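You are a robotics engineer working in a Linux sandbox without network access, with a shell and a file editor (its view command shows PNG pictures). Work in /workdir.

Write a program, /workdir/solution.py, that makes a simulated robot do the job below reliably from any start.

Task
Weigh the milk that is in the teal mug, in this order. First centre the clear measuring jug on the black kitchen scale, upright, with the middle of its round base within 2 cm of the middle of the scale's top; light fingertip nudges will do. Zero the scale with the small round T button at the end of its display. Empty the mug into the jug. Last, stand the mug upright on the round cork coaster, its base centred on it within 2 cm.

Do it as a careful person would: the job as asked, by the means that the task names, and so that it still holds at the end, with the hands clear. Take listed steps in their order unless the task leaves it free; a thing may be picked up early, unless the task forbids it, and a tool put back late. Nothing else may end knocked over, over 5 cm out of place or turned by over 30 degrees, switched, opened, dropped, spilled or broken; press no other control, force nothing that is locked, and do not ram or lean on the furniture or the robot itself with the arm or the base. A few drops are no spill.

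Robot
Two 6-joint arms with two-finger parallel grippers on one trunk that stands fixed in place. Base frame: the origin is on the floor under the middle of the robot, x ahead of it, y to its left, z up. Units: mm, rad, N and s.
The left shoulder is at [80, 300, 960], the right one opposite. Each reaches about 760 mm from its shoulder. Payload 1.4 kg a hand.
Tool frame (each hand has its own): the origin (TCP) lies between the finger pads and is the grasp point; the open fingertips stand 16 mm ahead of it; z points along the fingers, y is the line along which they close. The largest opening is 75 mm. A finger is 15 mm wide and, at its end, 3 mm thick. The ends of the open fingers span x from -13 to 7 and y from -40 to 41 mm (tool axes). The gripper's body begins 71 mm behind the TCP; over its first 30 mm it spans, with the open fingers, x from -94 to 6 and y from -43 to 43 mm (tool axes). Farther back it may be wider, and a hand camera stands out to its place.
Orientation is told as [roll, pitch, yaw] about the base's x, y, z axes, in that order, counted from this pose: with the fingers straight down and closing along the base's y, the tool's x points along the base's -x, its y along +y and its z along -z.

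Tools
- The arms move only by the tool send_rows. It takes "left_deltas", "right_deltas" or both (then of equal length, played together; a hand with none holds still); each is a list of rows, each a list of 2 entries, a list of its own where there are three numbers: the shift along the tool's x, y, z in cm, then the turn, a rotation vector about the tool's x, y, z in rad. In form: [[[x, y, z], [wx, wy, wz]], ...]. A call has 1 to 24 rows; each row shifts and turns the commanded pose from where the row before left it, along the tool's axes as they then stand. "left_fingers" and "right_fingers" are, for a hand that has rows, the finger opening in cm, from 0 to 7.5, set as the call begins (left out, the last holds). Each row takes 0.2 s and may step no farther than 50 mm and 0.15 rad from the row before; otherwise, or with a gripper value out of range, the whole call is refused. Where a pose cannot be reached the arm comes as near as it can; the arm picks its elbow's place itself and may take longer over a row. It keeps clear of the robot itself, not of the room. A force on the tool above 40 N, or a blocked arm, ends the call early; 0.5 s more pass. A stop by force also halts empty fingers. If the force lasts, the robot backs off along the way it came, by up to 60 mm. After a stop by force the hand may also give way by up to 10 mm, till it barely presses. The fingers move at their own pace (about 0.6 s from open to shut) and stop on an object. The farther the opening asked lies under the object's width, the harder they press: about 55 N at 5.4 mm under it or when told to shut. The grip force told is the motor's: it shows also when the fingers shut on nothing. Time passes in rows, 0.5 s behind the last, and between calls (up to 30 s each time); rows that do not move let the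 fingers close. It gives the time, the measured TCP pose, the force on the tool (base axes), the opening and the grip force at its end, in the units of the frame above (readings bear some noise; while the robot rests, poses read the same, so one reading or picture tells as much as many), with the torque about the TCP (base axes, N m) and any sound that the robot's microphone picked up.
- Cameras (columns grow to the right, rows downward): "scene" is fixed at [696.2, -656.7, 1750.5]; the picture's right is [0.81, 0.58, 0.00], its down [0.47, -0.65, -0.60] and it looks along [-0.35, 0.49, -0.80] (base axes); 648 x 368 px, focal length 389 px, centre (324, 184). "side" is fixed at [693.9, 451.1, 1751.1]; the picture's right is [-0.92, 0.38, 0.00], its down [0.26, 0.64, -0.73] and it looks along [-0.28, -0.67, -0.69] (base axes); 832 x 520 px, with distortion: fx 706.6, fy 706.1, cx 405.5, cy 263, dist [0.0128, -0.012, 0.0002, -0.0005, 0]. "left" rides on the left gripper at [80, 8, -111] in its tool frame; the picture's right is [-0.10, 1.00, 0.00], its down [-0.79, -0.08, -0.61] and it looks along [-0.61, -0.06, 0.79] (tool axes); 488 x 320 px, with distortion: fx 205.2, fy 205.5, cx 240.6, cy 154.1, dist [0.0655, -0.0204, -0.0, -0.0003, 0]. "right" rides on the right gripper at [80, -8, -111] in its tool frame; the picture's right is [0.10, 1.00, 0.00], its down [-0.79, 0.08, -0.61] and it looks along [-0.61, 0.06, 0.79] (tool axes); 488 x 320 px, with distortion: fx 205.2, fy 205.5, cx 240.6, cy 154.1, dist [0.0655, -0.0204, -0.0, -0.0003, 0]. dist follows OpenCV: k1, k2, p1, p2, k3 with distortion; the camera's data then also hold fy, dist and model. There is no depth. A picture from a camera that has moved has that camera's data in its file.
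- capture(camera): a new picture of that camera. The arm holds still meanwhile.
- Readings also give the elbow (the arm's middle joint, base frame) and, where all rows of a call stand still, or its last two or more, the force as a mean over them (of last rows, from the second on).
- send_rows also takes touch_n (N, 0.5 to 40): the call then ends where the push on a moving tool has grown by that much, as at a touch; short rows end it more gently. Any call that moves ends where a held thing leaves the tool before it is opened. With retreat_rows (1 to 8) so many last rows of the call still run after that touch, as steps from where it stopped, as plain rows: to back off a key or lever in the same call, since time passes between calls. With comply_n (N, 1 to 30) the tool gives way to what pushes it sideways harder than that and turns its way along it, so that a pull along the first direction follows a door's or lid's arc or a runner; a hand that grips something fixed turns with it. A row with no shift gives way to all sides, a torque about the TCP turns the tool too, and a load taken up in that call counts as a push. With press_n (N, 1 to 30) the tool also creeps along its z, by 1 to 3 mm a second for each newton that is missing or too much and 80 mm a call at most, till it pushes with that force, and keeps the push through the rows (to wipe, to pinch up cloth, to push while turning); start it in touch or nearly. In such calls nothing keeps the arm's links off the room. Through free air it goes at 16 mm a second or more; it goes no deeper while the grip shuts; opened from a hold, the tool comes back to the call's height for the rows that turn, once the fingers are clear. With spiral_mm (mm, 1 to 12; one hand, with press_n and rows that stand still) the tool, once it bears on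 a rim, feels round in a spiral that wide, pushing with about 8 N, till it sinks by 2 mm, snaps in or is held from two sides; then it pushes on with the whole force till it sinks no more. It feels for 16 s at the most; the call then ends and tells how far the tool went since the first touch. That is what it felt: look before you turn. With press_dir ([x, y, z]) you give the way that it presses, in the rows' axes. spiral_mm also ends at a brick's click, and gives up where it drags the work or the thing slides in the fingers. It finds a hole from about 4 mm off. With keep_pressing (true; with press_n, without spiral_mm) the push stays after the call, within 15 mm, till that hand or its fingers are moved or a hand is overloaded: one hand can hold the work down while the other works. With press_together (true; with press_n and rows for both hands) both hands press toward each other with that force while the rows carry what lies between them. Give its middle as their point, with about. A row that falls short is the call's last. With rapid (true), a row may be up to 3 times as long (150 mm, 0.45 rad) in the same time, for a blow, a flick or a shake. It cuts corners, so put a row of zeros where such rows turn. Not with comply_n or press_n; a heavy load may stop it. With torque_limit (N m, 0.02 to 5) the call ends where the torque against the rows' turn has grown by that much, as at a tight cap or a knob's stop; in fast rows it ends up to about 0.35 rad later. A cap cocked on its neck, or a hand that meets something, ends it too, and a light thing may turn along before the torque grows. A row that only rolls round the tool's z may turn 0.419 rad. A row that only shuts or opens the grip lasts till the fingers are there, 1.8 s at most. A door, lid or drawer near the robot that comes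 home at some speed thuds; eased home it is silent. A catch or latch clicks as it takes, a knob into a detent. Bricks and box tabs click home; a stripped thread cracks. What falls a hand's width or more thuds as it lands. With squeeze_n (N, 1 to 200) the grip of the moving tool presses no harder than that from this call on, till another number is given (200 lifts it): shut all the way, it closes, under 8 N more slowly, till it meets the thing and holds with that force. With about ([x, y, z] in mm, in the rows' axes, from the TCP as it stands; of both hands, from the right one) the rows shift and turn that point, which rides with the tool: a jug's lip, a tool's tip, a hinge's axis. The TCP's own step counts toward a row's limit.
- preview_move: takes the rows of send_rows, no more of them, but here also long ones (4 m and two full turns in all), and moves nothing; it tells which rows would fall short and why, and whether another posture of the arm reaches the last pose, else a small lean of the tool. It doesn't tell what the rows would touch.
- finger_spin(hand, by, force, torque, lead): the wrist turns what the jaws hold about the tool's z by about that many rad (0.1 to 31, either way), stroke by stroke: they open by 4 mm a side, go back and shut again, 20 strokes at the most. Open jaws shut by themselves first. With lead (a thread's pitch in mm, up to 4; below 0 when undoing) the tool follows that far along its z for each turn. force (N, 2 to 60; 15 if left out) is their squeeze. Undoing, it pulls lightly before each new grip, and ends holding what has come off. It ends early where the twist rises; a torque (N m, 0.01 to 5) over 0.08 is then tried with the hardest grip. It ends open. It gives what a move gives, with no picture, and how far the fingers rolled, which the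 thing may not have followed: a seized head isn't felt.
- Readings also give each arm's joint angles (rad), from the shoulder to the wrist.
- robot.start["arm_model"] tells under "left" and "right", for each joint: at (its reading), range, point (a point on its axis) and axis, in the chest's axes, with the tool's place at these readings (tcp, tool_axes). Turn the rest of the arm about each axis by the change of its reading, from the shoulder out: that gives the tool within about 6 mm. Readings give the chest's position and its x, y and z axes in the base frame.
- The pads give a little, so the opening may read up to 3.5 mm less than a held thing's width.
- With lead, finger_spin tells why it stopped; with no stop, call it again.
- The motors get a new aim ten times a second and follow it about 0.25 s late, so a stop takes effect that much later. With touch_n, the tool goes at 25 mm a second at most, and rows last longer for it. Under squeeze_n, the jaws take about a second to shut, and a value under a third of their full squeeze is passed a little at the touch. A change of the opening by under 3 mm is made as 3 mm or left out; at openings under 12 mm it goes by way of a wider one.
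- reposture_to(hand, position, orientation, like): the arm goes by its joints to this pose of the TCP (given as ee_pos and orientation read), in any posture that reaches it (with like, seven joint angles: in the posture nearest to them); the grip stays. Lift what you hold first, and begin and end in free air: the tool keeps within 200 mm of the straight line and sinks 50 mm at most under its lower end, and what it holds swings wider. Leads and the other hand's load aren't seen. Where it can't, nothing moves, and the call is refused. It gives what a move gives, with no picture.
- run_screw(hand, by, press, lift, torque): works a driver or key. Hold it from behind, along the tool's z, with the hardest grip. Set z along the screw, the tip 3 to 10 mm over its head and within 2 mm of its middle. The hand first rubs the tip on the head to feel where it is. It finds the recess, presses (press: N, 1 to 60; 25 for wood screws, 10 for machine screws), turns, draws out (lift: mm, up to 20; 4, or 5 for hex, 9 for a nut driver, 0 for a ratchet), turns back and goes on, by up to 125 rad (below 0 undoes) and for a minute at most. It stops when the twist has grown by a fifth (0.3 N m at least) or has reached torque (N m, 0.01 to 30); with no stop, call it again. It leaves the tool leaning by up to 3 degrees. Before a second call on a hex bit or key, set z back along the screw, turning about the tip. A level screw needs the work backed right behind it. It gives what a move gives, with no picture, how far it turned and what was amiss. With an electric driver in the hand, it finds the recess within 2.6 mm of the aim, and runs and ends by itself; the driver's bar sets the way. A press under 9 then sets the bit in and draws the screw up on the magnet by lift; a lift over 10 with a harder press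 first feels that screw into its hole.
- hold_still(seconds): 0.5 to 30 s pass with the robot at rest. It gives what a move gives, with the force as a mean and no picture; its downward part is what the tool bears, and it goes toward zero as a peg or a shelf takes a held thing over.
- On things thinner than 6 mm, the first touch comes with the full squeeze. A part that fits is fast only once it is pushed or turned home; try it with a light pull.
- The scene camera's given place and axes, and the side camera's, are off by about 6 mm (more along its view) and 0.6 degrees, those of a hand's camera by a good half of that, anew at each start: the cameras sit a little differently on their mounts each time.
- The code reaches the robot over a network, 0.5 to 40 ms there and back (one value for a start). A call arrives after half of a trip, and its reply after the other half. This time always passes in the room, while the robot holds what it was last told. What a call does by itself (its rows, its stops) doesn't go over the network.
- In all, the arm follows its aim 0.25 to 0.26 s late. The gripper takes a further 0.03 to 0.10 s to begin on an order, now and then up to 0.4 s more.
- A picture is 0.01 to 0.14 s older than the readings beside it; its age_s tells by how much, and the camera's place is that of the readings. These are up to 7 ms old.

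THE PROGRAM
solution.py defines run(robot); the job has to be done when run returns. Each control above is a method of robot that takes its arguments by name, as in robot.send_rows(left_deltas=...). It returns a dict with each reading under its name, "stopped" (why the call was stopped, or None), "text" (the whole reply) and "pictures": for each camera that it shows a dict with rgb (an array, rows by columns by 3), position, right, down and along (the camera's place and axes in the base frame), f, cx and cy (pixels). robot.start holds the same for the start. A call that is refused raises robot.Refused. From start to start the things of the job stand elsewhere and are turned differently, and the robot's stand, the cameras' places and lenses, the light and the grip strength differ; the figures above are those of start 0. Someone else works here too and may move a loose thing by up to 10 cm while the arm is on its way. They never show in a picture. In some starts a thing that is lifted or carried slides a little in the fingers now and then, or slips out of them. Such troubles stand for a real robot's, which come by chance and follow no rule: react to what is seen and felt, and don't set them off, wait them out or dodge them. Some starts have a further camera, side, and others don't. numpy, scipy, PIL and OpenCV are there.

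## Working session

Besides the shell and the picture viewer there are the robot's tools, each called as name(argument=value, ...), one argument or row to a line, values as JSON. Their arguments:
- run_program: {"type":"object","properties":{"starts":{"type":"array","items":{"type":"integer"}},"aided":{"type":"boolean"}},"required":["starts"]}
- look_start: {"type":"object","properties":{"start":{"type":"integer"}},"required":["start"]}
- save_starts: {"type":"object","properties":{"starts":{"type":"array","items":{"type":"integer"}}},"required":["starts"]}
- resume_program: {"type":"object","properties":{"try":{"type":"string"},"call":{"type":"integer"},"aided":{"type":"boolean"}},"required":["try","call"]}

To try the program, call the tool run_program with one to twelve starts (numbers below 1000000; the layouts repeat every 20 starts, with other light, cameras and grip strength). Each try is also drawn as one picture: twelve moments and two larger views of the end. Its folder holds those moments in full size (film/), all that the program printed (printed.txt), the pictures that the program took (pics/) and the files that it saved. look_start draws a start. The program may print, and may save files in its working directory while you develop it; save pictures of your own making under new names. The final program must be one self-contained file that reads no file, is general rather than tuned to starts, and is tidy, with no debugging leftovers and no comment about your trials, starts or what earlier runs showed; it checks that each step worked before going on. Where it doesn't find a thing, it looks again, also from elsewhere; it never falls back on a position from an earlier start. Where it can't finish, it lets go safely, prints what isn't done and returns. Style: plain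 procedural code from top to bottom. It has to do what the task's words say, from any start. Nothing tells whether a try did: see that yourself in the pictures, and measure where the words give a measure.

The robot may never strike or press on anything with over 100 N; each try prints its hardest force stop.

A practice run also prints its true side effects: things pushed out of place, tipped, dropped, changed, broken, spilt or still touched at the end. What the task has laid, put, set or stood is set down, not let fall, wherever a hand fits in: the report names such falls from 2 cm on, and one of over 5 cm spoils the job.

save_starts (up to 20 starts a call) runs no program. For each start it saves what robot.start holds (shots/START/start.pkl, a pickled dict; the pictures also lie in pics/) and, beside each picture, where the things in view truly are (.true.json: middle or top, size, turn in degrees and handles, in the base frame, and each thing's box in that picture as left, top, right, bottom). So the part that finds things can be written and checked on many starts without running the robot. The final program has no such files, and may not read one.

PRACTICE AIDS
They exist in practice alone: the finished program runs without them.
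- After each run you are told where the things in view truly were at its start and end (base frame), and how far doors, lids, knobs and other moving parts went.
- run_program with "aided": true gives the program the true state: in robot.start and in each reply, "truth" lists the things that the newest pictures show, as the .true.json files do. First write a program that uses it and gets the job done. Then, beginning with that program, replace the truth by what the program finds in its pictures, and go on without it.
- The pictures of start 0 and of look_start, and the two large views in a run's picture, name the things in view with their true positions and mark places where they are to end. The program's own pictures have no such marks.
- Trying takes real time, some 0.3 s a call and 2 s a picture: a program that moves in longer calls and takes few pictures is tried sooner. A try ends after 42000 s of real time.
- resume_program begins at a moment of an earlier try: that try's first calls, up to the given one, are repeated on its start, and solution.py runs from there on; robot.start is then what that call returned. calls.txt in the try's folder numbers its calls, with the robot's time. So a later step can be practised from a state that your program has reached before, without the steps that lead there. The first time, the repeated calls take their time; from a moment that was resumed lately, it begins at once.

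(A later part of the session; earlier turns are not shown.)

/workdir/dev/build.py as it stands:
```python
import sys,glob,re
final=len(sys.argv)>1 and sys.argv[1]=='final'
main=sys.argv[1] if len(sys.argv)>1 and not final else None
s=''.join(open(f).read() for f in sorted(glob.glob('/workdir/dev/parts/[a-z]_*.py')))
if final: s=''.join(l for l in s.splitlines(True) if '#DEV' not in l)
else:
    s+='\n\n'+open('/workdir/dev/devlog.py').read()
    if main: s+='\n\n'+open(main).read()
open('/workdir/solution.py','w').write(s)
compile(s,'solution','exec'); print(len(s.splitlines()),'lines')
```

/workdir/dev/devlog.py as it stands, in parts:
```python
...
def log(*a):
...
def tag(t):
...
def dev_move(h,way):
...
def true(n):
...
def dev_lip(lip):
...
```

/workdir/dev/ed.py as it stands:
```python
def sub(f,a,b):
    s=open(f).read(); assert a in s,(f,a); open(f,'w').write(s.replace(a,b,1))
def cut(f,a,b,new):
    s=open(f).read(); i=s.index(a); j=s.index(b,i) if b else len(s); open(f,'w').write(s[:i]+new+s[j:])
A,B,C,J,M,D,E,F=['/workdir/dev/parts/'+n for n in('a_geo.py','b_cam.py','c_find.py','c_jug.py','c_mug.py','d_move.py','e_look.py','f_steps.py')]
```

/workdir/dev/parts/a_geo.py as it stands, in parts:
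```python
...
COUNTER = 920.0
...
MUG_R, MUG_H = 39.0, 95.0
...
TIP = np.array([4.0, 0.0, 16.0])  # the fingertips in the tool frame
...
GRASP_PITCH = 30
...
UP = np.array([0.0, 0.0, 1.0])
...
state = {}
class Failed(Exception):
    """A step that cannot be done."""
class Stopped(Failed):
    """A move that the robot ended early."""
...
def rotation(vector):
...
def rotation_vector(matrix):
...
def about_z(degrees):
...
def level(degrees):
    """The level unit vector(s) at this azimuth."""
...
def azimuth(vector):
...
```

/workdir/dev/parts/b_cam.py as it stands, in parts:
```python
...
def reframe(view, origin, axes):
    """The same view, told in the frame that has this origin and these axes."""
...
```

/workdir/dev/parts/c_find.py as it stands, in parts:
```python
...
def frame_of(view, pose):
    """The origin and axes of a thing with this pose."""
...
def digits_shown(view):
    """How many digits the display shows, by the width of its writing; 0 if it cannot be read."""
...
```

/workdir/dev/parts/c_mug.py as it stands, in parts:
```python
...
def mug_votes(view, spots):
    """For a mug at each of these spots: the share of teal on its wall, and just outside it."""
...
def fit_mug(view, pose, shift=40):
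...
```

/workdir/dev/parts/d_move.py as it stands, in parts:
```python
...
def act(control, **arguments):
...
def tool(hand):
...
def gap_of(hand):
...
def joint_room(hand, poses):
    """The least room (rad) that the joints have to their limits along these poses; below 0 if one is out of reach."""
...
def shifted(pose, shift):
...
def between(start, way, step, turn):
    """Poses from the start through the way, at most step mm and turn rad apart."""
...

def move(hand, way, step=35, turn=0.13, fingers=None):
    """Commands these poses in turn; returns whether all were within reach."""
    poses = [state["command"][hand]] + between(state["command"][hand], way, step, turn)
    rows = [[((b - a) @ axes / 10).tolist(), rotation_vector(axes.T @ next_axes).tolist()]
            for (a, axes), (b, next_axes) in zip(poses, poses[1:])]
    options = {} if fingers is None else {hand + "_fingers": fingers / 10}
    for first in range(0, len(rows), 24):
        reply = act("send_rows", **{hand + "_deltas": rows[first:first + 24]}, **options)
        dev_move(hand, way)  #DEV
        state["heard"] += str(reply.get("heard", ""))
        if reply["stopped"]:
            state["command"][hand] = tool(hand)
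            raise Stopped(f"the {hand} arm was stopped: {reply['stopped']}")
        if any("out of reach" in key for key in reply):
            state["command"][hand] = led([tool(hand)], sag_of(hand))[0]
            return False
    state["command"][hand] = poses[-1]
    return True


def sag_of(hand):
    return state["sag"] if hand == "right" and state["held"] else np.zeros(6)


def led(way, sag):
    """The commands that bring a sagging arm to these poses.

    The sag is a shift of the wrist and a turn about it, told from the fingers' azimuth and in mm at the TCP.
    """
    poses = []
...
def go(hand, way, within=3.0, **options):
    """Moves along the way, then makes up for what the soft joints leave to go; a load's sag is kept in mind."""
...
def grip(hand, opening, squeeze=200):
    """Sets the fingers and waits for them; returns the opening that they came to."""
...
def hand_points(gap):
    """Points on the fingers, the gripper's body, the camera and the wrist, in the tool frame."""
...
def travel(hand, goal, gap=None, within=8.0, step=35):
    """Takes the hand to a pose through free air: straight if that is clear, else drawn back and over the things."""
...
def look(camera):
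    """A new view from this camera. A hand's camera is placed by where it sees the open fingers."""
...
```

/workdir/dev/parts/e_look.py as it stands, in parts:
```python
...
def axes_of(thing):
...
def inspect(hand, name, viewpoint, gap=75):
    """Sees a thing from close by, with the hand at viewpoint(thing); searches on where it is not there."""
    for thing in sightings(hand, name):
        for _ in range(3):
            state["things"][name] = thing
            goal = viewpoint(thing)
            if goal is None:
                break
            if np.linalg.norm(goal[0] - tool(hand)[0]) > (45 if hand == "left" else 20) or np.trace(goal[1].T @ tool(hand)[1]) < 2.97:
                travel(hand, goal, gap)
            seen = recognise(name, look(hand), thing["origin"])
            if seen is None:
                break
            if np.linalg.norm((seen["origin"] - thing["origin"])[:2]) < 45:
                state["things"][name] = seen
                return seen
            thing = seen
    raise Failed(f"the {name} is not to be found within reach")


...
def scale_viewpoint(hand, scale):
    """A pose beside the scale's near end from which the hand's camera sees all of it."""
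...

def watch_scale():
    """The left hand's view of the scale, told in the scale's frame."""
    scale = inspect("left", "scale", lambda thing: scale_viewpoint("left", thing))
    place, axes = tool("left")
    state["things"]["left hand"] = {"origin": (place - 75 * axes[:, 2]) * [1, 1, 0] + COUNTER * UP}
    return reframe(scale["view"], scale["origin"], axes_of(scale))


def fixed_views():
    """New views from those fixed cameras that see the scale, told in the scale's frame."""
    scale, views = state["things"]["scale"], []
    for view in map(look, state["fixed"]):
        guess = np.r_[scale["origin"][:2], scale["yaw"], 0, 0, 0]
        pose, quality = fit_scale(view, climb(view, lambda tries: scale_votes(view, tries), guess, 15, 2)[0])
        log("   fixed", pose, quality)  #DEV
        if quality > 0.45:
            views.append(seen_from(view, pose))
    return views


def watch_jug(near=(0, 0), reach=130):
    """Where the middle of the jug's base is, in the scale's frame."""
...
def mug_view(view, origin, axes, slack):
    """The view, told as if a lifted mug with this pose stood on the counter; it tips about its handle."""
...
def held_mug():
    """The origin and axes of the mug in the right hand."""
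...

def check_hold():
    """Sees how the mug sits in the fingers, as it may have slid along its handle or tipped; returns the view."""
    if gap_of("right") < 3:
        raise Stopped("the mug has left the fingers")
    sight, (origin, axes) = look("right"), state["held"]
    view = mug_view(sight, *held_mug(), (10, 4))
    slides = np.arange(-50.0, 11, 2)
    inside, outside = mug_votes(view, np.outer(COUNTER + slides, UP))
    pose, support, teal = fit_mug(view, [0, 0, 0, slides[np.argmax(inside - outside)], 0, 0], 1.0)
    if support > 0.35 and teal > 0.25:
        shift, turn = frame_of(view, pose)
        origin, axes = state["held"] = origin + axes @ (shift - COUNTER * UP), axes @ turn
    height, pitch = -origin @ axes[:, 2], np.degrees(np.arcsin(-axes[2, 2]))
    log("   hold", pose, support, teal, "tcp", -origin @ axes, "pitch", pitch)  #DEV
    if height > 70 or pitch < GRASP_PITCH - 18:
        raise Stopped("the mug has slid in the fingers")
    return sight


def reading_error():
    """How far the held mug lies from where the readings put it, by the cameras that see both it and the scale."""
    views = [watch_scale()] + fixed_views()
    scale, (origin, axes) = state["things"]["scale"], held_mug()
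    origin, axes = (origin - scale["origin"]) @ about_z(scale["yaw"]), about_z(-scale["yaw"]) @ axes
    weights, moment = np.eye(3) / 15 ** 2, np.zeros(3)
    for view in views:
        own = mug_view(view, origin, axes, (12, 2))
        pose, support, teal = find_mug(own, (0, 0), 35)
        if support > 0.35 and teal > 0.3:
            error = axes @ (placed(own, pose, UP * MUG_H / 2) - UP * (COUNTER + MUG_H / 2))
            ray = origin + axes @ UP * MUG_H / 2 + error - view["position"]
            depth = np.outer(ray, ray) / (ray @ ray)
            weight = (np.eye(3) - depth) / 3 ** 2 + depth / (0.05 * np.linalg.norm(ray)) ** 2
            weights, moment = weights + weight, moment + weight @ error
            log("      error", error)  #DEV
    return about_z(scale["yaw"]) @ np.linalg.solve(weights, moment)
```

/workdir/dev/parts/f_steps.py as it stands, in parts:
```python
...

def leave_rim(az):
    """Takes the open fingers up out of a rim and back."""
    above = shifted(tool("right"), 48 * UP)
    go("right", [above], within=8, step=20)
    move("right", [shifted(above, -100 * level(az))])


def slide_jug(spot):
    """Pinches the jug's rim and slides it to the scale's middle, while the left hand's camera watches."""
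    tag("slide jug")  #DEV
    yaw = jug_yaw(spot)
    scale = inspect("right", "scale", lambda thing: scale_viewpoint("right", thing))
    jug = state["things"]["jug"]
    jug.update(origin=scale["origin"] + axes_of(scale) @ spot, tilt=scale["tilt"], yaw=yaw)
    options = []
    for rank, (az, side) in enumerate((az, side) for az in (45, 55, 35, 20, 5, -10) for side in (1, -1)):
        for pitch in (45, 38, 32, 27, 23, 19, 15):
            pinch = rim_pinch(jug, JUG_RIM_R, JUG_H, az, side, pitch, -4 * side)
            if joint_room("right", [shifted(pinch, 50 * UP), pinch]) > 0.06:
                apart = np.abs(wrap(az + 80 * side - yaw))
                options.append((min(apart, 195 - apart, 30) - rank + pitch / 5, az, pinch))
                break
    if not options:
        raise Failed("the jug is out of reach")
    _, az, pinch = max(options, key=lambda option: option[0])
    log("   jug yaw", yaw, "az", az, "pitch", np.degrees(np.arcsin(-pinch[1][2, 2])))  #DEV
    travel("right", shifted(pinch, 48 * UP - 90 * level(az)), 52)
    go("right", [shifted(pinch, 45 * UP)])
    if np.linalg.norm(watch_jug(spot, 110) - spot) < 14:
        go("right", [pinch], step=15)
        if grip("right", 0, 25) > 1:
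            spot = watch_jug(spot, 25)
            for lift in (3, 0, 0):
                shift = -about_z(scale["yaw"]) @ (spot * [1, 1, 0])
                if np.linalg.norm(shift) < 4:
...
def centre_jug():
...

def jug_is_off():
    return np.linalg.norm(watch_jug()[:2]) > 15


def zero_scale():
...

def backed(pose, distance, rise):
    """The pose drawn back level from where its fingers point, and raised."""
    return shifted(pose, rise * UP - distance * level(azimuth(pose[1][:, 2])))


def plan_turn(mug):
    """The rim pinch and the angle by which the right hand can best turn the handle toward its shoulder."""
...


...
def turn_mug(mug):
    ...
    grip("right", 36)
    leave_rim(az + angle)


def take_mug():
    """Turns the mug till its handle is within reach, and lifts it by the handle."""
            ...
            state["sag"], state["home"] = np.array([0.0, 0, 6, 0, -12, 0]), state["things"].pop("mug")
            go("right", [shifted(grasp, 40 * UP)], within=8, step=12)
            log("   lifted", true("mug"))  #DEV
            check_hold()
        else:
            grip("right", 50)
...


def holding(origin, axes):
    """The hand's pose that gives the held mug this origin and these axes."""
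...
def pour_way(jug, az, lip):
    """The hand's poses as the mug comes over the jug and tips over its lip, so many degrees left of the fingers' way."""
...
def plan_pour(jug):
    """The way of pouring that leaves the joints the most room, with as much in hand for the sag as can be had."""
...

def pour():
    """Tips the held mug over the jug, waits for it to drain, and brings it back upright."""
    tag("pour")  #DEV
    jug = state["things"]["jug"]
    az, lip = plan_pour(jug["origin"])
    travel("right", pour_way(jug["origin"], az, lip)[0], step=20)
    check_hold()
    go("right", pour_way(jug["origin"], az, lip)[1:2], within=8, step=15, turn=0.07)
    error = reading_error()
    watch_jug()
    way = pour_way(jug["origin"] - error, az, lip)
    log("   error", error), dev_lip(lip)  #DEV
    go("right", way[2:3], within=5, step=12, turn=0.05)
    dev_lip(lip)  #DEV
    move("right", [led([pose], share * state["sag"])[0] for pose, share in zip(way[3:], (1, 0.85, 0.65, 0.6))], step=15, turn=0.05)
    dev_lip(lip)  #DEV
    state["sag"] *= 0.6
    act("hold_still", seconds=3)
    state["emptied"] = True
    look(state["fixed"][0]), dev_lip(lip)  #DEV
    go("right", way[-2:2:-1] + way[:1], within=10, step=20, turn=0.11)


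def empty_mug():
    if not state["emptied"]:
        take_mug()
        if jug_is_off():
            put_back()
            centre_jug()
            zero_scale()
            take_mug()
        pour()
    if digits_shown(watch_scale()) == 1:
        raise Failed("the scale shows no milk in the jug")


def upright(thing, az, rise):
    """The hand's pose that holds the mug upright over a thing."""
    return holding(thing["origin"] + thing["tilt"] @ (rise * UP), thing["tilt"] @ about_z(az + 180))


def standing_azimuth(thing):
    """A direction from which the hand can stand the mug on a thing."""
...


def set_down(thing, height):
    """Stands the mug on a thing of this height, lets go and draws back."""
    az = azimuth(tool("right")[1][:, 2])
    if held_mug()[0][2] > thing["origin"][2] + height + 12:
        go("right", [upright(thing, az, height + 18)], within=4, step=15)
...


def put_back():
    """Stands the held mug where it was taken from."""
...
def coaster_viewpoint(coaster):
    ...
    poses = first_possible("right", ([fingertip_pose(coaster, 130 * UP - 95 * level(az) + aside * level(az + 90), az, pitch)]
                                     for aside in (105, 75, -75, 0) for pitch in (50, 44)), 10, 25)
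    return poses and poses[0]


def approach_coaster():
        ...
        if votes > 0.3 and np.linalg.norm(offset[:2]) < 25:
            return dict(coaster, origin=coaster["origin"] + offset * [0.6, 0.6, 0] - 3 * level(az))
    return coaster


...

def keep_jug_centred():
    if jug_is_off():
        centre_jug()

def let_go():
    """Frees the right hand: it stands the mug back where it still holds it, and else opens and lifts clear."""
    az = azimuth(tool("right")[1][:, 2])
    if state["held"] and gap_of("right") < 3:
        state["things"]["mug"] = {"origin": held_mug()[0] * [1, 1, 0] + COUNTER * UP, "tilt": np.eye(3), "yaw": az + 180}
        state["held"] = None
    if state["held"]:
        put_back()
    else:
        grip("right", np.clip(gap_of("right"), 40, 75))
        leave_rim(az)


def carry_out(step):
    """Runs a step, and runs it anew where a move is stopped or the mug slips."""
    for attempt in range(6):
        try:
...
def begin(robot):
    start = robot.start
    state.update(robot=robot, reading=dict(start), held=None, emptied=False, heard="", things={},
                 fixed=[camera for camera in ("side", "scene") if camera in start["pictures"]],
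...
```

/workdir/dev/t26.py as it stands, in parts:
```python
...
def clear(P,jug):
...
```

View /tmp/a.png

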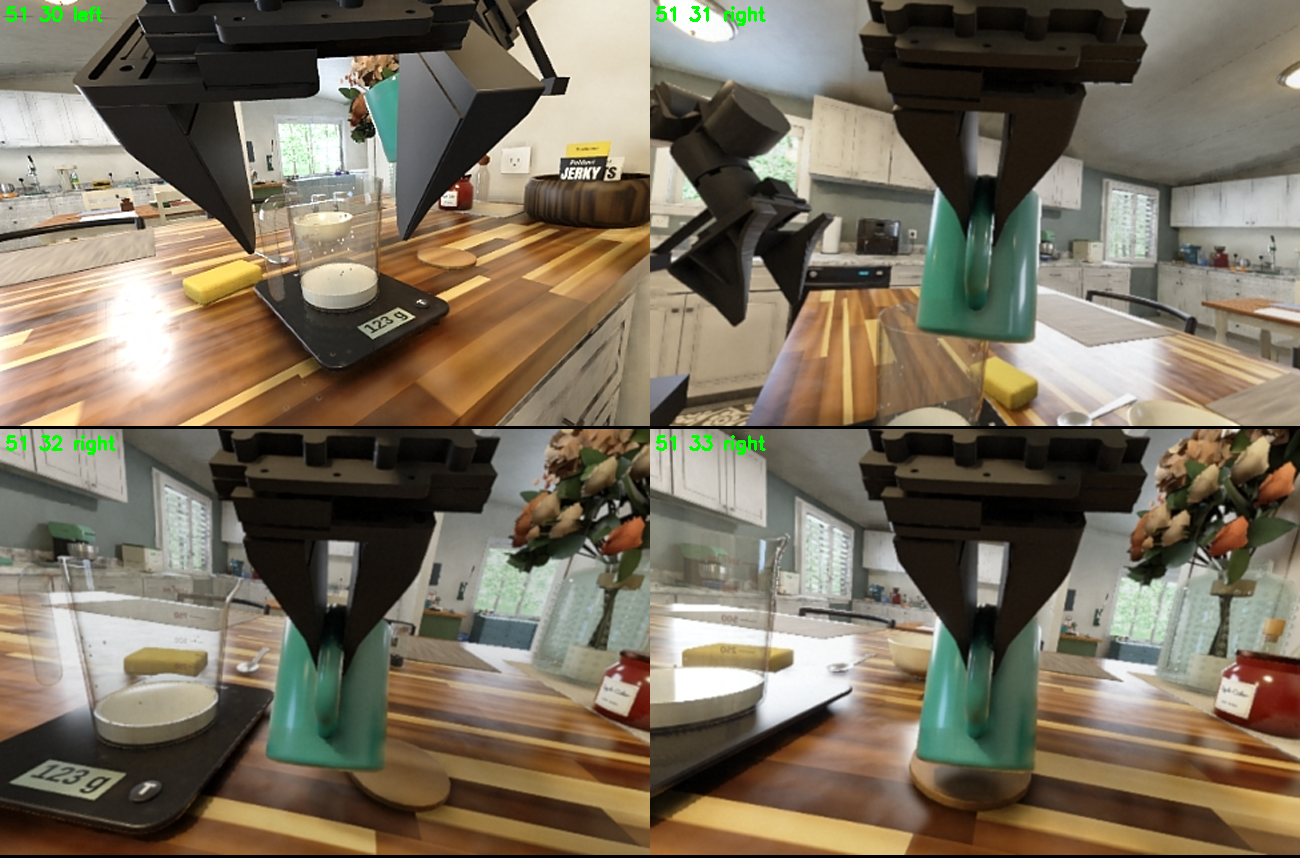

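```bash
cd /workdir/dev; python - <<'E'
from ed import *
# --- move with watching
cut(D,"def move(hand","def sag_of",'''def move(hand, way, step=35, turn=0.13, fingers=None):
    """Commands these poses in turn; returns whether all were within reach.

    A mug that is being carried goes slowly, and never much higher before its hold is checked again.
    """
    carrying = hand == "right" and state["carrying"]
    options = {} if fingers is None else {hand + "_fingers": fingers / 10}
    poses = between(state["command"][hand], way, min(step, 12) if carrying else step, turn)
    while poses:
        rises = np.array([place[2] for place, _ in poses]) - state["command"][hand][0][2]
        count = min(24, len(poses), *np.flatnonzero(carrying & (rises > 15)) + 1)
        rows = [[((b - a) @ axes / 10).tolist(), rotation_vector(axes.T @ next_axes).tolist()]
                for (a, axes), (b, next_axes) in zip([state["command"][hand]] + poses, poses[:count])]
        reply = act("send_rows", **{hand + "_deltas": rows}, **options)
        dev_move(hand, way)  #DEV
        state["heard"] += str(reply.get("heard", ""))
        state["command"][hand], poses = poses[count - 1], poses[count:]
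        if reply["stopped"]:
            state["command"][hand] = tool(hand)
            raise Stopped(f"the {hand} arm was stopped: {reply['stopped']}")
        if any("out of reach" in key for key in reply):
            state["command"][hand] = led([tool(hand)], sag_of(hand))[0]
            return False
        if carrying and rises[count - 1] > 5:
            check_hold()
    return True


''')
cut(E,"def check_hold():","def reading_error",'''def see_hold(sight):
    """Fits how the mug sits in the fingers, as it may have slid along its handle or tipped; tells if it sits well."""
    view, (origin, axes) = mug_view(sight, *held_mug(), (10, 6)), state["held"]
    slides = np.arange(-50.0, 11, 2)
    inside, outside = mug_votes(view, np.outer(COUNTER + slides, UP))
    pose, support, teal = fit_mug(view, [0, 0, 0, slides[np.argmax(inside - outside)], 0, 0], 1.0)
    if support < 0.3 or teal < 0.2:
        log("   hold lost", pose, support, teal)  #DEV
        return False
    shift, turn = frame_of(view, pose)
    origin, axes = state["held"] = origin + axes @ (shift - COUNTER * UP), axes @ turn
    height, pitch = -origin @ axes[:, 2], np.degrees(np.arcsin(-axes[2, 2]))
    log("   hold", pose, support, teal, "tcp", -origin @ axes, "pitch", pitch, true("mug"))  #DEV
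    return height < 70 and pitch > GRASP_PITCH - 18


def check_hold():
    """Makes sure, by feel and by sight, that the mug is still held well; returns the hand's view."""
    sight = look("right")
    if gap_of("right") < 3 or state["reading"]["right_grip_force"] < 15 or not see_hold(sight):
        raise Stopped("the mug has slipped in the fingers")
    return sight


''')
# --- frames
cut(E,"def watch_scale():","def fixed_views",'''def watch_scale():
    """The left hand's view of the scale, told in the scale's frame."""
    scale = inspect("left", "scale", lambda thing: scale_viewpoint("left", thing))
    place, axes = tool("left")
    view = reframe(scale["view"], scale["origin"], axes_of(scale))
    scale["origin"] = scale["origin"] + state["mismatch"]
    state["things"]["left hand"] = {"origin": (place - 75 * axes[:, 2] + state["mismatch"]) * [1, 1, 0] + COUNTER * UP}
    return view


def see_scale():
    """The scale as the right hand sees it. What the left hand sees is from now on told in the right one's readings."""
    scale = inspect("right", "scale", lambda thing: scale_viewpoint("right", thing))
    watch_scale()
    state["mismatch"] = state["mismatch"] + scale["origin"] - state["things"]["scale"]["origin"]
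    log("   mismatch", state["mismatch"])  #DEV
    state["things"]["scale"] = scale
    return scale


''')
sub(E,'(45 if hand == "left" else 20)','(65 if hand == "left" else 20)')
sub(E,'''[:2]) < 45:
                state''','''[:2]) < (65 if hand == "left" else 45):
                state''')
sub(F,'''    scale = inspect("right", "scale", lambda thing: scale_viewpoint("right", thing))
    jug = state''','''    scale = see_scale()
    jug = state''')
sub(F,'''        scale = inspect("right", "scale", lambda thing: scale_viewpoint("right", thing))
        button''','''        scale = see_scale()
        button''')
sub(F,'held=None, emptied=False, heard="", things={},','held=None, carrying=False, emptied=False,\n                 heard="", things={}, mismatch=np.zeros(3),')
# --- rim
cut(F,"def leave_rim","def slide_jug",'''def over_rim(pinch):
    """The pose above a rim pinch. The fingers lie a little flatter there, which saves reach."""
    place, axes = pinch
    flatter = rotation(np.radians(-6) * level(azimuth(axes[:, 2]) + 90)) @ axes
    return place + 47 * UP + (axes - flatter) @ TIP, flatter


def backed(pose, distance, rise):
    """The pose drawn back level from where its fingers point, and raised."""
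    return shifted(pose, rise * UP - distance * level(azimuth(pose[1][:, 2])))


def leave_rim():
    """Takes the open fingers up out of a rim and back."""
    above = over_rim(tool("right"))
    go("right", [above], within=8, step=20)
    move("right", [backed(above, 100, 0)])


''')
cut(F,'''def backed(pose, distance, rise):
    """The pose drawn back level from where its fingers point, and raised."""
    return shifted(pose, rise * UP - distance * level(azimuth(pose[1][:, 2])))


def plan_turn''',"def plan_turn","")
sub(F,"(45, 38, 32, 27, 23, 19, 15):","(45, 38, 32, 27, 23, 19, 15, 11):")
sub(F,'joint_room("right", [shifted(pinch, 50 * UP), pinch]) > 0.06','joint_room("right", [shifted(over_rim(pinch), 5 * UP), pinch]) > 0.06')
sub(F,'''    travel("right", shifted(pinch, 48 * UP - 90 * level(az)), 52)
    go("right", [shifted(pinch, 45 * UP)])''','''    travel("right", backed(over_rim(pinch), 90, 3), 52)
    go("right", [over_rim(pinch)])''')
sub(F,'''        leave_rim(az)
    else:
        move("right", [shifted(tool("right"), -100 * level(az))])''','''        leave_rim()
    else:
        move("right", [backed(tool("right"), 100, 0)])''')
sub(F,"leave_rim(az + angle)","leave_rim()")
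sub(F,'''def jug_is_off():
    return np.linalg.norm(watch_jug()[:2]) > 15''','''def jug_is_off(allowed):
    return np.linalg.norm(watch_jug()[:2]) > allowed''')
sub(F,'''def keep_jug_centred():
    if jug_is_off():''','''def keep_jug_centred():
    if jug_is_off(16):''')
# --- take / pour
sub(F,'''            go("right", [shifted(grasp, 40 * UP)], within=8, step=12)
''','''            state["carrying"] = True
            go("right", [shifted(grasp, 40 * UP)], within=8)
''')
sub(F,'''            log("   lifted", true("mug"))  #DEV
            check_hold()
''','''            log("   lifted", true("mug"))  #DEV
''')
cut(F,"def pour():","def standing_azimuth",'''def pour():
    """Tips the held mug over the jug, waits for it to drain, and brings it back upright."""
    tag("pour")  #DEV
    jug = state["things"]["jug"]
    az, lip = plan_pour(jug["origin"])
    error = np.zeros(3)
    for stage in (0, 1):
        if jug_is_off(17):
            raise Stopped("the jug has been moved")
        if stage == 0:
            travel("right", pour_way(jug["origin"], az, lip)[0])
        else:
            go("right", pour_way(jug["origin"] - error, az, lip)[1:2], within=8, turn=0.07)
        check_hold()
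        error = reading_error()
        log("   error", error), dev_lip(lip)  #DEV
    if jug_is_off(17):
        raise Stopped("the jug has been moved")
    way, state["carrying"] = pour_way(jug["origin"] - error, az, lip), False
    go("right", way[2:3], within=5, step=12, turn=0.05)
    dev_lip(lip)  #DEV
    tipping = [led([pose], share * state["sag"])[0] for pose, share in zip(way[3:], (1, 0.85, 0.65, 0.6))]
    move("right", tipping, step=15, turn=0.05)
    state["sag"] *= 0.6
    act("hold_still", seconds=3)
    state["emptied"] = True
    look(state["fixed"][0]), dev_lip(lip)  #DEV
    go("right", way[-2:2:-1] + way[:1], within=10, step=20, turn=0.11)
    state["carrying"] = True


def empty_mug():
    if not state["emptied"]:
        if jug_is_off(15):
            centre_jug()
            zero_scale()
        take_mug()
        pour()
    if digits_shown(watch_scale()) == 1:
        raise Failed("the scale shows no milk in the jug")


def upright(thing, az, rise):
    """The hand's pose that holds the mug over a thing, as upright as it can be with the hand nowhere below it."""
    for lean in np.radians(np.arange(0, 31, 3)):
        place, axes = holding(MUG_R * np.sin(lean) * UP, about_z(az + 180) @ rotation([0, -lean, 0]))
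        if (hand_points(10) @ axes.T + place)[:, 2].min() > 2:
            break
    return thing["origin"] + thing["tilt"] @ (place + rise * UP), thing["tilt"] @ axes


''')
sub(F,'''    az = azimuth(tool("right")[1][:, 2])
    if held_mug()[0][2] >''','''    az, state["carrying"] = azimuth(tool("right")[1][:, 2]), False
    if held_mug()[0][2] >''')
sub(F,"for aside in (105, 75, -75, 0)","for aside in (105, -105, 75, -75, 0)")
sub(F,'''coaster["origin"] + offset * [0.6, 0.6, 0] - 3 * level(az))''','''coaster["origin"] + offset @ level(az + 90) * level(az + 90) - 4 * level(az))''')
cut(F,"def let_go():","def carry_out",'''def let_go():
    """Frees the right hand: it stands the mug back where it still holds it, and else opens and lifts clear."""
    state["carrying"] = False
    if state["held"]:
        if grip("right", 0) > 3:
            see_hold(look("right"))
            put_back()
            return
        yaw = azimuth(tool("right")[1][:, 2]) + 180
        state["things"]["mug"] = {"origin": held_mug()[0] * [1, 1, 0] + COUNTER * UP, "tilt": np.eye(3), "yaw": yaw}
        state["held"], state["command"]["right"] = None, tool("right")
    grip("right", np.clip(gap_of("right"), 40, 75))
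    leave_rim()


''')
E
grep -n "def grip" -A6 parts/d_move.py; python build.py
```

```text
132:def grip(hand, opening, squeeze=200):
133-    """Sets the fingers and waits for them; returns the opening that they came to."""
134-    act("send_rows", **{hand + "_deltas": [[[0, 0, 0], [0, 0, 0]]] * 2, hand + "_fingers": opening / 10}, squeeze_n=squeeze)
135-    dev_move(hand, [tool(hand)])  #DEV
136-    return gap_of(hand)
137-
138-
1424 lines
```

```bash
cd /workdir/dev; python - <<'E'
from ed import *
cut(F,'''    jug = state["things"]["jug"]
    az, lip = plan_pour''','''    way, state["carrying"] =''','''    jug = check_jug()
    az, lip = plan_pour(jug)
    travel("right", pour_way(jug, az, lip)[0])
    check_hold()
    error = reading_error()
    log("   error", error), dev_lip(lip)  #DEV
    go("right", pour_way(jug - error, az, lip)[1:2], within=8, turn=0.07)
    check_hold()
    jug = check_jug() - reading_error()
    log("   error", state["things"]["jug"]["origin"] - jug), dev_lip(lip)  #DEV
''')
sub(F,'pour_way(jug["origin"] - error, az, lip), False','pour_way(jug, az, lip), False')
sub(F,'def pour():','''def check_jug():
    """Where the jug stands, if it is still in the middle of the scale."""
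    if jug_is_off(17):
        raise Stopped("the jug has been moved")
    return state["things"]["jug"]["origin"]


def pour():''')
sub(E,'''    shift, turn = frame_of(view, pose)
    origin, axes = state["held"] = origin + axes @ (shift - COUNTER * UP), axes @ turn
''','''    if np.abs(pose[3:]).max() > 3:
        shift, turn = frame_of(view, pose)
        origin, axes = state["held"] = origin + axes @ (shift - COUNTER * UP), axes @ turn
''')
E
python build.py
```

```text
1427 lines
```

run_program(
  starts=[42,54,50,56,57,58],
  aided=true,
)

```text
start 42: the program ran to its end; ended at 252 s after 244 calls; force stops 0; side effects: lake mug tipped; picture: runs/017_start42/film.png
truly, at the start (base frame, mm): measuring jug middle [538.0, -80.0, 1010.0], turned 90.0 degrees; kitchen scale middle [500.0, -50.0, 929.0], turned -90.0 degrees; kitchen scale tare button middle [414.0, -105.0, 939.0], slid to -0.0 (shut 0.0, open 2.0); mug middle [573.0, -248.0, 968.0], turned 90.0 degrees; coaster middle [478.0, -478.0, 923.0], turned -180.0 degrees; jerky pouch middle [465.0, -705.0, 1020.0], turned -180.0 degrees; mints pouch middle [450.0, -750.0, 1017.0], turned -180.0 degrees; wooden catch-all bowl middle [465.0, -750.0, 970.0], turned 90.0 degrees; baking cabinet drawer middle [582.0, 385.0, 774.0], slid to 0.0 (shut 0.0, open 385.0); trail mix pouch middle [485.0, -795.0, 1035.0], turned -180.0 degrees; linen cabinet top drawer middle [582.0, -460.0, 774.0], slid to 0.0 (shut 0.0, open 385.0); sponge middle [660.0, 60.0, 934.0]
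truly, at the end (base frame, mm): measuring jug middle [498.0, -39.0, 1010.0], turned 99.0 degrees; kitchen scale middle [500.0, -50.0, 929.0], turned -90.0 degrees; kitchen scale tare button middle [414.0, -105.0, 939.0], slid to -0.0 (shut 0.0, open 2.0); mug middle [453.0, -300.0, 950.0], turned 93.0 degrees; coaster middle [478.0, -478.0, 923.0], turned -180.0 degrees; sponge middle [660.0, 60.0, 934.0]
truly, parts that move: kitchen scale tare button slides from 0 (shut) to 2 (open) mm: -0 at the start, -0 to 0.5 on the way, -0 at the end; baking cabinet drawer slides from 0 (shut) to 385 (open) mm: 0 at the start, 0 to 0 on the way, 0 at the end; linen cabinet top drawer slides from 0 (shut) to 385 (open) mm: 0 at the start, 0 to 0 on the way, 0 at the end
Trying again: the mug has slipped in the fingers.
Trying again: the right arm was stopped: stopped in row 5 (right hand): the held thing left the tool; the commanded pose is now the measured one.
Not done: stand the mug on the coaster; check that the jug is still centred (the mug is not to be found within reach).

start 54: the program ran to its end; ended at 176 s after 147 calls; force stops 0; side effects: none; picture: runs/017_start54/film.png
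truly, at the start (base frame, mm): measuring jug middle [538.0, -80.0, 1010.0], turned 90.0 degrees; kitchen scale middle [500.0, -50.0, 929.0], turned -90.0 degrees; kitchen scale tare button middle [414.0, -105.0, 939.0], slid to -0.0 (shut 0.0, open 2.0); mug middle [603.0, -310.0, 968.0], turned 90.0 degrees; coaster middle [499.0, -453.0, 923.0], turned -128.0 degrees; jerky pouch middle [465.0, -705.0, 1020.0], turned -180.0 degrees; mints pouch middle [450.0, -750.0, 1017.0], turned -180.0 degrees; wooden catch-all bowl middle [465.0, -750.0, 970.0], turned 90.0 degrees; baking cabinet drawer middle [582.0, 385.0, 774.0], slid to 0.0 (shut 0.0, open 385.0); trail mix pouch middle [485.0, -795.0, 1035.0], turned -180.0 degrees; linen cabinet top drawer middle [582.0, -460.0, 774.0], slid to 0.0 (shut 0.0, open 385.0); sponge middle [660.0, 60.0, 934.0]
truly, at the end (base frame, mm): measuring jug middle [495.0, -38.0, 1010.0], turned 112.0 degrees; kitchen scale middle [500.0, -50.0, 929.0], turned -90.0 degrees; kitchen scale tare button middle [414.0, -105.0, 939.0], slid to -0.0 (shut 0.0, open 2.0); mug middle [484.0, -450.0, 975.0], turned 164.0 degrees; coaster middle [499.0, -453.0, 923.0], turned -128.0 degrees; jerky pouch middle [465.0, -705.0, 1020.0], turned -180.0 degrees; sponge middle [660.0, 60.0, 934.0]; mints pouch middle [450.0, -750.0, 1017.0], turned -180.0 degrees; wooden catch-all bowl middle [465.0, -750.0, 970.0], turned 90.0 degrees; linen cabinet top drawer middle [582.0, -460.0, 774.0], slid to 0.0 (shut 0.0, open 385.0); trail mix pouch middle [485.0, -795.0, 1035.0], turned -180.0 degrees
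truly, parts that move: kitchen scale tare button slides from 0 (shut) to 2 (open) mm: -0 at the start, -0 to 1.6 on the way, -0 at the end; baking cabinet drawer slides from 0 (shut) to 385 (open) mm: 0 at the start, 0 to 0 on the way, 0 at the end; linen cabinet top drawer slides from 0 (shut) to 385 (open) mm: 0 at the start, 0 to 0 on the way, 0 at the end

start 50: the program ran to its end; ended at 188 s after 155 calls; force stops 0; side effects: none; picture: runs/017_start50/film.png
truly, at the start (base frame, mm): measuring jug middle [688.0, -30.0, 1010.0], turned 90.0 degrees; kitchen scale middle [650.0, 0.0, 929.0], turned -90.0 degrees; kitchen scale tare button middle [564.0, -55.0, 939.0], slid to -0.0 (shut 0.0, open 2.0); mug middle [700.0, -359.0, 968.0], turned 90.0 degrees; coaster middle [523.0, -317.0, 923.0], turned 133.0 degrees; linen cabinet top drawer middle [732.0, -410.0, 774.0], slid to 0.0 (shut 0.0, open 385.0); baking cabinet drawer middle [732.0, 435.0, 774.0], slid to 0.0 (shut 0.0, open 385.0); jerky pouch middle [615.0, -655.0, 1020.0], turned -180.0 degrees
truly, at the end (base frame, mm): measuring jug middle [652.0, 13.0, 1010.0], turned 76.0 degrees; kitchen scale middle [650.0, 0.0, 929.0], turned -90.0 degrees; kitchen scale tare button middle [564.0, -55.0, 939.0], slid to -0.0 (shut 0.0, open 2.0); mug middle [498.0, -318.0, 975.0], turned 177.0 degrees; coaster middle [523.0, -317.0, 923.0], turned 133.0 degrees; sponge middle [810.0, 110.0, 934.0]; jerky pouch middle [615.0, -655.0, 1020.0], turned -180.0 degrees
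truly, parts that move: kitchen scale tare button slides from 0 (shut) to 2 (open) mm: -0 at the start, -0 to 0.5 on the way, -0 at the end; linen cabinet top drawer slides from 0 (shut) to 385 (open) mm: 0 at the start, 0 to 0 on the way, 0 at the end; baking cabinet drawer slides from 0 (shut) to 385 (open) mm: 0 at the start, 0 to 0 on the way, 0 at the end

start 56: the program ran to its end; ended at 203 s after 189 calls; force stops 0; side effects: none; picture: runs/017_start56/film.png
truly, at the start (base frame, mm): measuring jug middle [538.0, -30.0, 1010.0], turned 90.0 degrees; kitchen scale middle [500.0, 0.0, 929.0], turned -90.0 degrees; kitchen scale tare button middle [414.0, -55.0, 939.0], slid to -0.0 (shut 0.0, open 2.0); mug middle [536.0, -258.0, 968.0], turned 90.0 degrees; coaster middle [538.0, -434.0, 923.0], turned -46.0 degrees; jerky pouch middle [465.0, -655.0, 1020.0], turned -180.0 degrees; mints pouch middle [450.0, -700.0, 1017.0], turned -180.0 degrees; wooden catch-all bowl middle [465.0, -700.0, 970.0], turned 90.0 degrees; trail mix pouch middle [485.0, -745.0, 1035.0], turned -180.0 degrees; baking cabinet drawer middle [582.0, 435.0, 774.0], slid to 0.0 (shut 0.0, open 385.0); sponge middle [660.0, 110.0, 934.0]; linen cabinet top drawer middle [582.0, -410.0, 774.0], slid to 0.0 (shut 0.0, open 385.0)
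truly, at the end (base frame, mm): measuring jug middle [499.0, 13.0, 1010.0], turned 102.0 degrees; kitchen scale middle [500.0, 0.0, 929.0], turned -90.0 degrees; kitchen scale tare button middle [414.0, -55.0, 939.0], slid to -0.0 (shut 0.0, open 2.0); mug middle [527.0, -430.0, 975.0], turned 165.0 degrees; coaster middle [539.0, -434.0, 923.0], turned -47.0 degrees; jerky pouch middle [465.0, -655.0, 1020.0], turned -180.0 degrees; mints pouch middle [450.0, -700.0, 1017.0], turned -180.0 degrees; wooden catch-all bowl middle [465.0, -700.0, 970.0], turned 90.0 degrees; linen cabinet top drawer middle [582.0, -410.0, 774.0], slid to 0.0 (shut 0.0, open 385.0); sponge middle [660.0, 110.0, 934.0]; trail mix pouch middle [485.0, -745.0, 1035.0], turned -180.0 degrees
truly, parts that move: kitchen scale tare button slides from 0 (shut) to 2 (open) mm: -0 at the start, -0 to -0 on the way, -0 at the end; baking cabinet drawer slides from 0 (shut) to 385 (open) mm: 0 at the start, 0 to 0 on the way, 0 at the end; linen cabinet top drawer slides from 0 (shut) to 385 (open) mm: 0 at the start, 0 to 0 on the way, 0 at the end

start 57: the program ran to its end; ended at 158 s after 130 calls; force stops 0; side effects: none; picture: runs/017_start57/film.png
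truly, at the start (base frame, mm): measuring jug middle [538.0, -80.0, 1010.0], turned 90.0 degrees; kitchen scale middle [500.0, -50.0, 929.0], turned -90.0 degrees; kitchen scale tare button middle [414.0, -105.0, 939.0], slid to -0.0 (shut 0.0, open 2.0); mug middle [598.0, -307.0, 968.0], turned 90.0 degrees; coaster middle [580.0, -496.0, 923.0], turned -68.0 degrees; jerky pouch middle [465.0, -705.0, 1020.0], turned -180.0 degrees; mints pouch middle [450.0, -750.0, 1017.0], turned -180.0 degrees; wooden catch-all bowl middle [465.0, -750.0, 970.0], turned 90.0 degrees; baking cabinet drawer middle [582.0, 385.0, 774.0], slid to 0.0 (shut 0.0, open 385.0); trail mix pouch middle [485.0, -795.0, 1035.0], turned -180.0 degrees; linen cabinet top drawer middle [582.0, -460.0, 774.0], slid to 0.0 (shut 0.0, open 385.0); sponge middle [660.0, 60.0, 934.0]
truly, at the end (base frame, mm): measuring jug middle [492.0, -35.0, 1010.0], turned 107.0 degrees; kitchen scale middle [500.0, -50.0, 929.0], turned -90.0 degrees; kitchen scale tare button middle [414.0, -105.0, 939.0], slid to -0.0 (shut 0.0, open 2.0); mug middle [559.0, -490.0, 975.0], turned 158.0 degrees; coaster middle [580.0, -496.0, 923.0], turned -68.0 degrees; jerky pouch middle [465.0, -705.0, 1020.0], turned -180.0 degrees; mints pouch middle [450.0, -750.0, 1017.0], turned -180.0 degrees; wooden catch-all bowl middle [465.0, -750.0, 970.0], turned 90.0 degrees; linen cabinet top drawer middle [582.0, -460.0, 774.0], slid to 0.0 (shut 0.0, open 385.0); sponge middle [660.0, 60.0, 934.0]; trail mix pouch middle [485.0, -795.0, 1035.0], turned -180.0 degrees; candle lid middle [760.0, -695.0, 1028.0], turned -170.0 degrees; bowl middle [750.0, -180.0, 951.0], turned 90.0 degrees; jar candle middle [760.0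, -695.0, 973.0], turned -170.0 degrees
truly, parts that move: kitchen scale tare button slides from 0 (shut) to 2 (open) mm: -0 at the start, -0 to 1.4 on the way, -0 at the end; baking cabinet drawer slides from 0 (shut) to 385 (open) mm: 0 at the start, 0 to 0 on the way, 0 at the end; linen cabinet top drawer slides from 0 (shut) to 385 (open) mm: 0 at the start, 0 to 0 on the way, 0 at the end

start 58: the program ran to its end; ended at 193 s after 151 calls; force stops 0; side effects: none; picture: runs/017_start58/film.png
truly, at the start (base frame, mm): measuring jug middle [588.0, -80.0, 1010.0], turned 90.0 degrees; kitchen scale middle [550.0, -50.0, 929.0], turned -90.0 degrees; kitchen scale tare button middle [464.0, -105.0, 939.0], slid to -0.0 (shut 0.0, open 2.0); mug middle [539.0, -274.0, 968.0], turned 90.0 degrees; coaster middle [477.0, -454.0, 923.0], turned -67.0 degrees; baking cabinet drawer middle [632.0, 385.0, 774.0], slid to 0.0 (shut 0.0, open 385.0); linen cabinet top drawer middle [632.0, -460.0, 774.0], slid to 0.0 (shut 0.0, open 385.0)
truly, at the end (base frame, mm): measuring jug middle [550.0, -37.0, 1010.0], turned 99.0 degrees; kitchen scale middle [550.0, -50.0, 929.0], turned -90.0 degrees; kitchen scale tare button middle [464.0, -105.0, 939.0], slid to -0.0 (shut 0.0, open 2.0); mug middle [452.0, -444.0, 975.0], turned 160.0 degrees; coaster middle [477.0, -454.0, 923.0], turned -67.0 degrees; sponge middle [710.0, 60.0, 934.0]; jerky pouch middle [515.0, -705.0, 1020.0], turned -180.0 degrees; mints pouch middle [500.0, -750.0, 1017.0], turned -180.0 degrees; wooden catch-all bowl middle [515.0, -750.0, 970.0], turned 90.0 degrees; linen cabinet top drawer middle [632.0, -460.0, 774.0], slid to 0.0 (shut 0.0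, open 385.0)
truly, parts that move: kitchen scale tare button slides from 0 (shut) to 2 (open) mm: -0 at the start, -0 to 0.3 on the way, -0 at the end; baking cabinet drawer slides from 0 (shut) to 385 (open) mm: 0 at the start, 0 to 0 on the way, 0 at the end; linen cabinet top drawer slides from 0 (shut) to 385 (open) mm: 0 at the start, 0 to 0 on the way, 0 at the end
```

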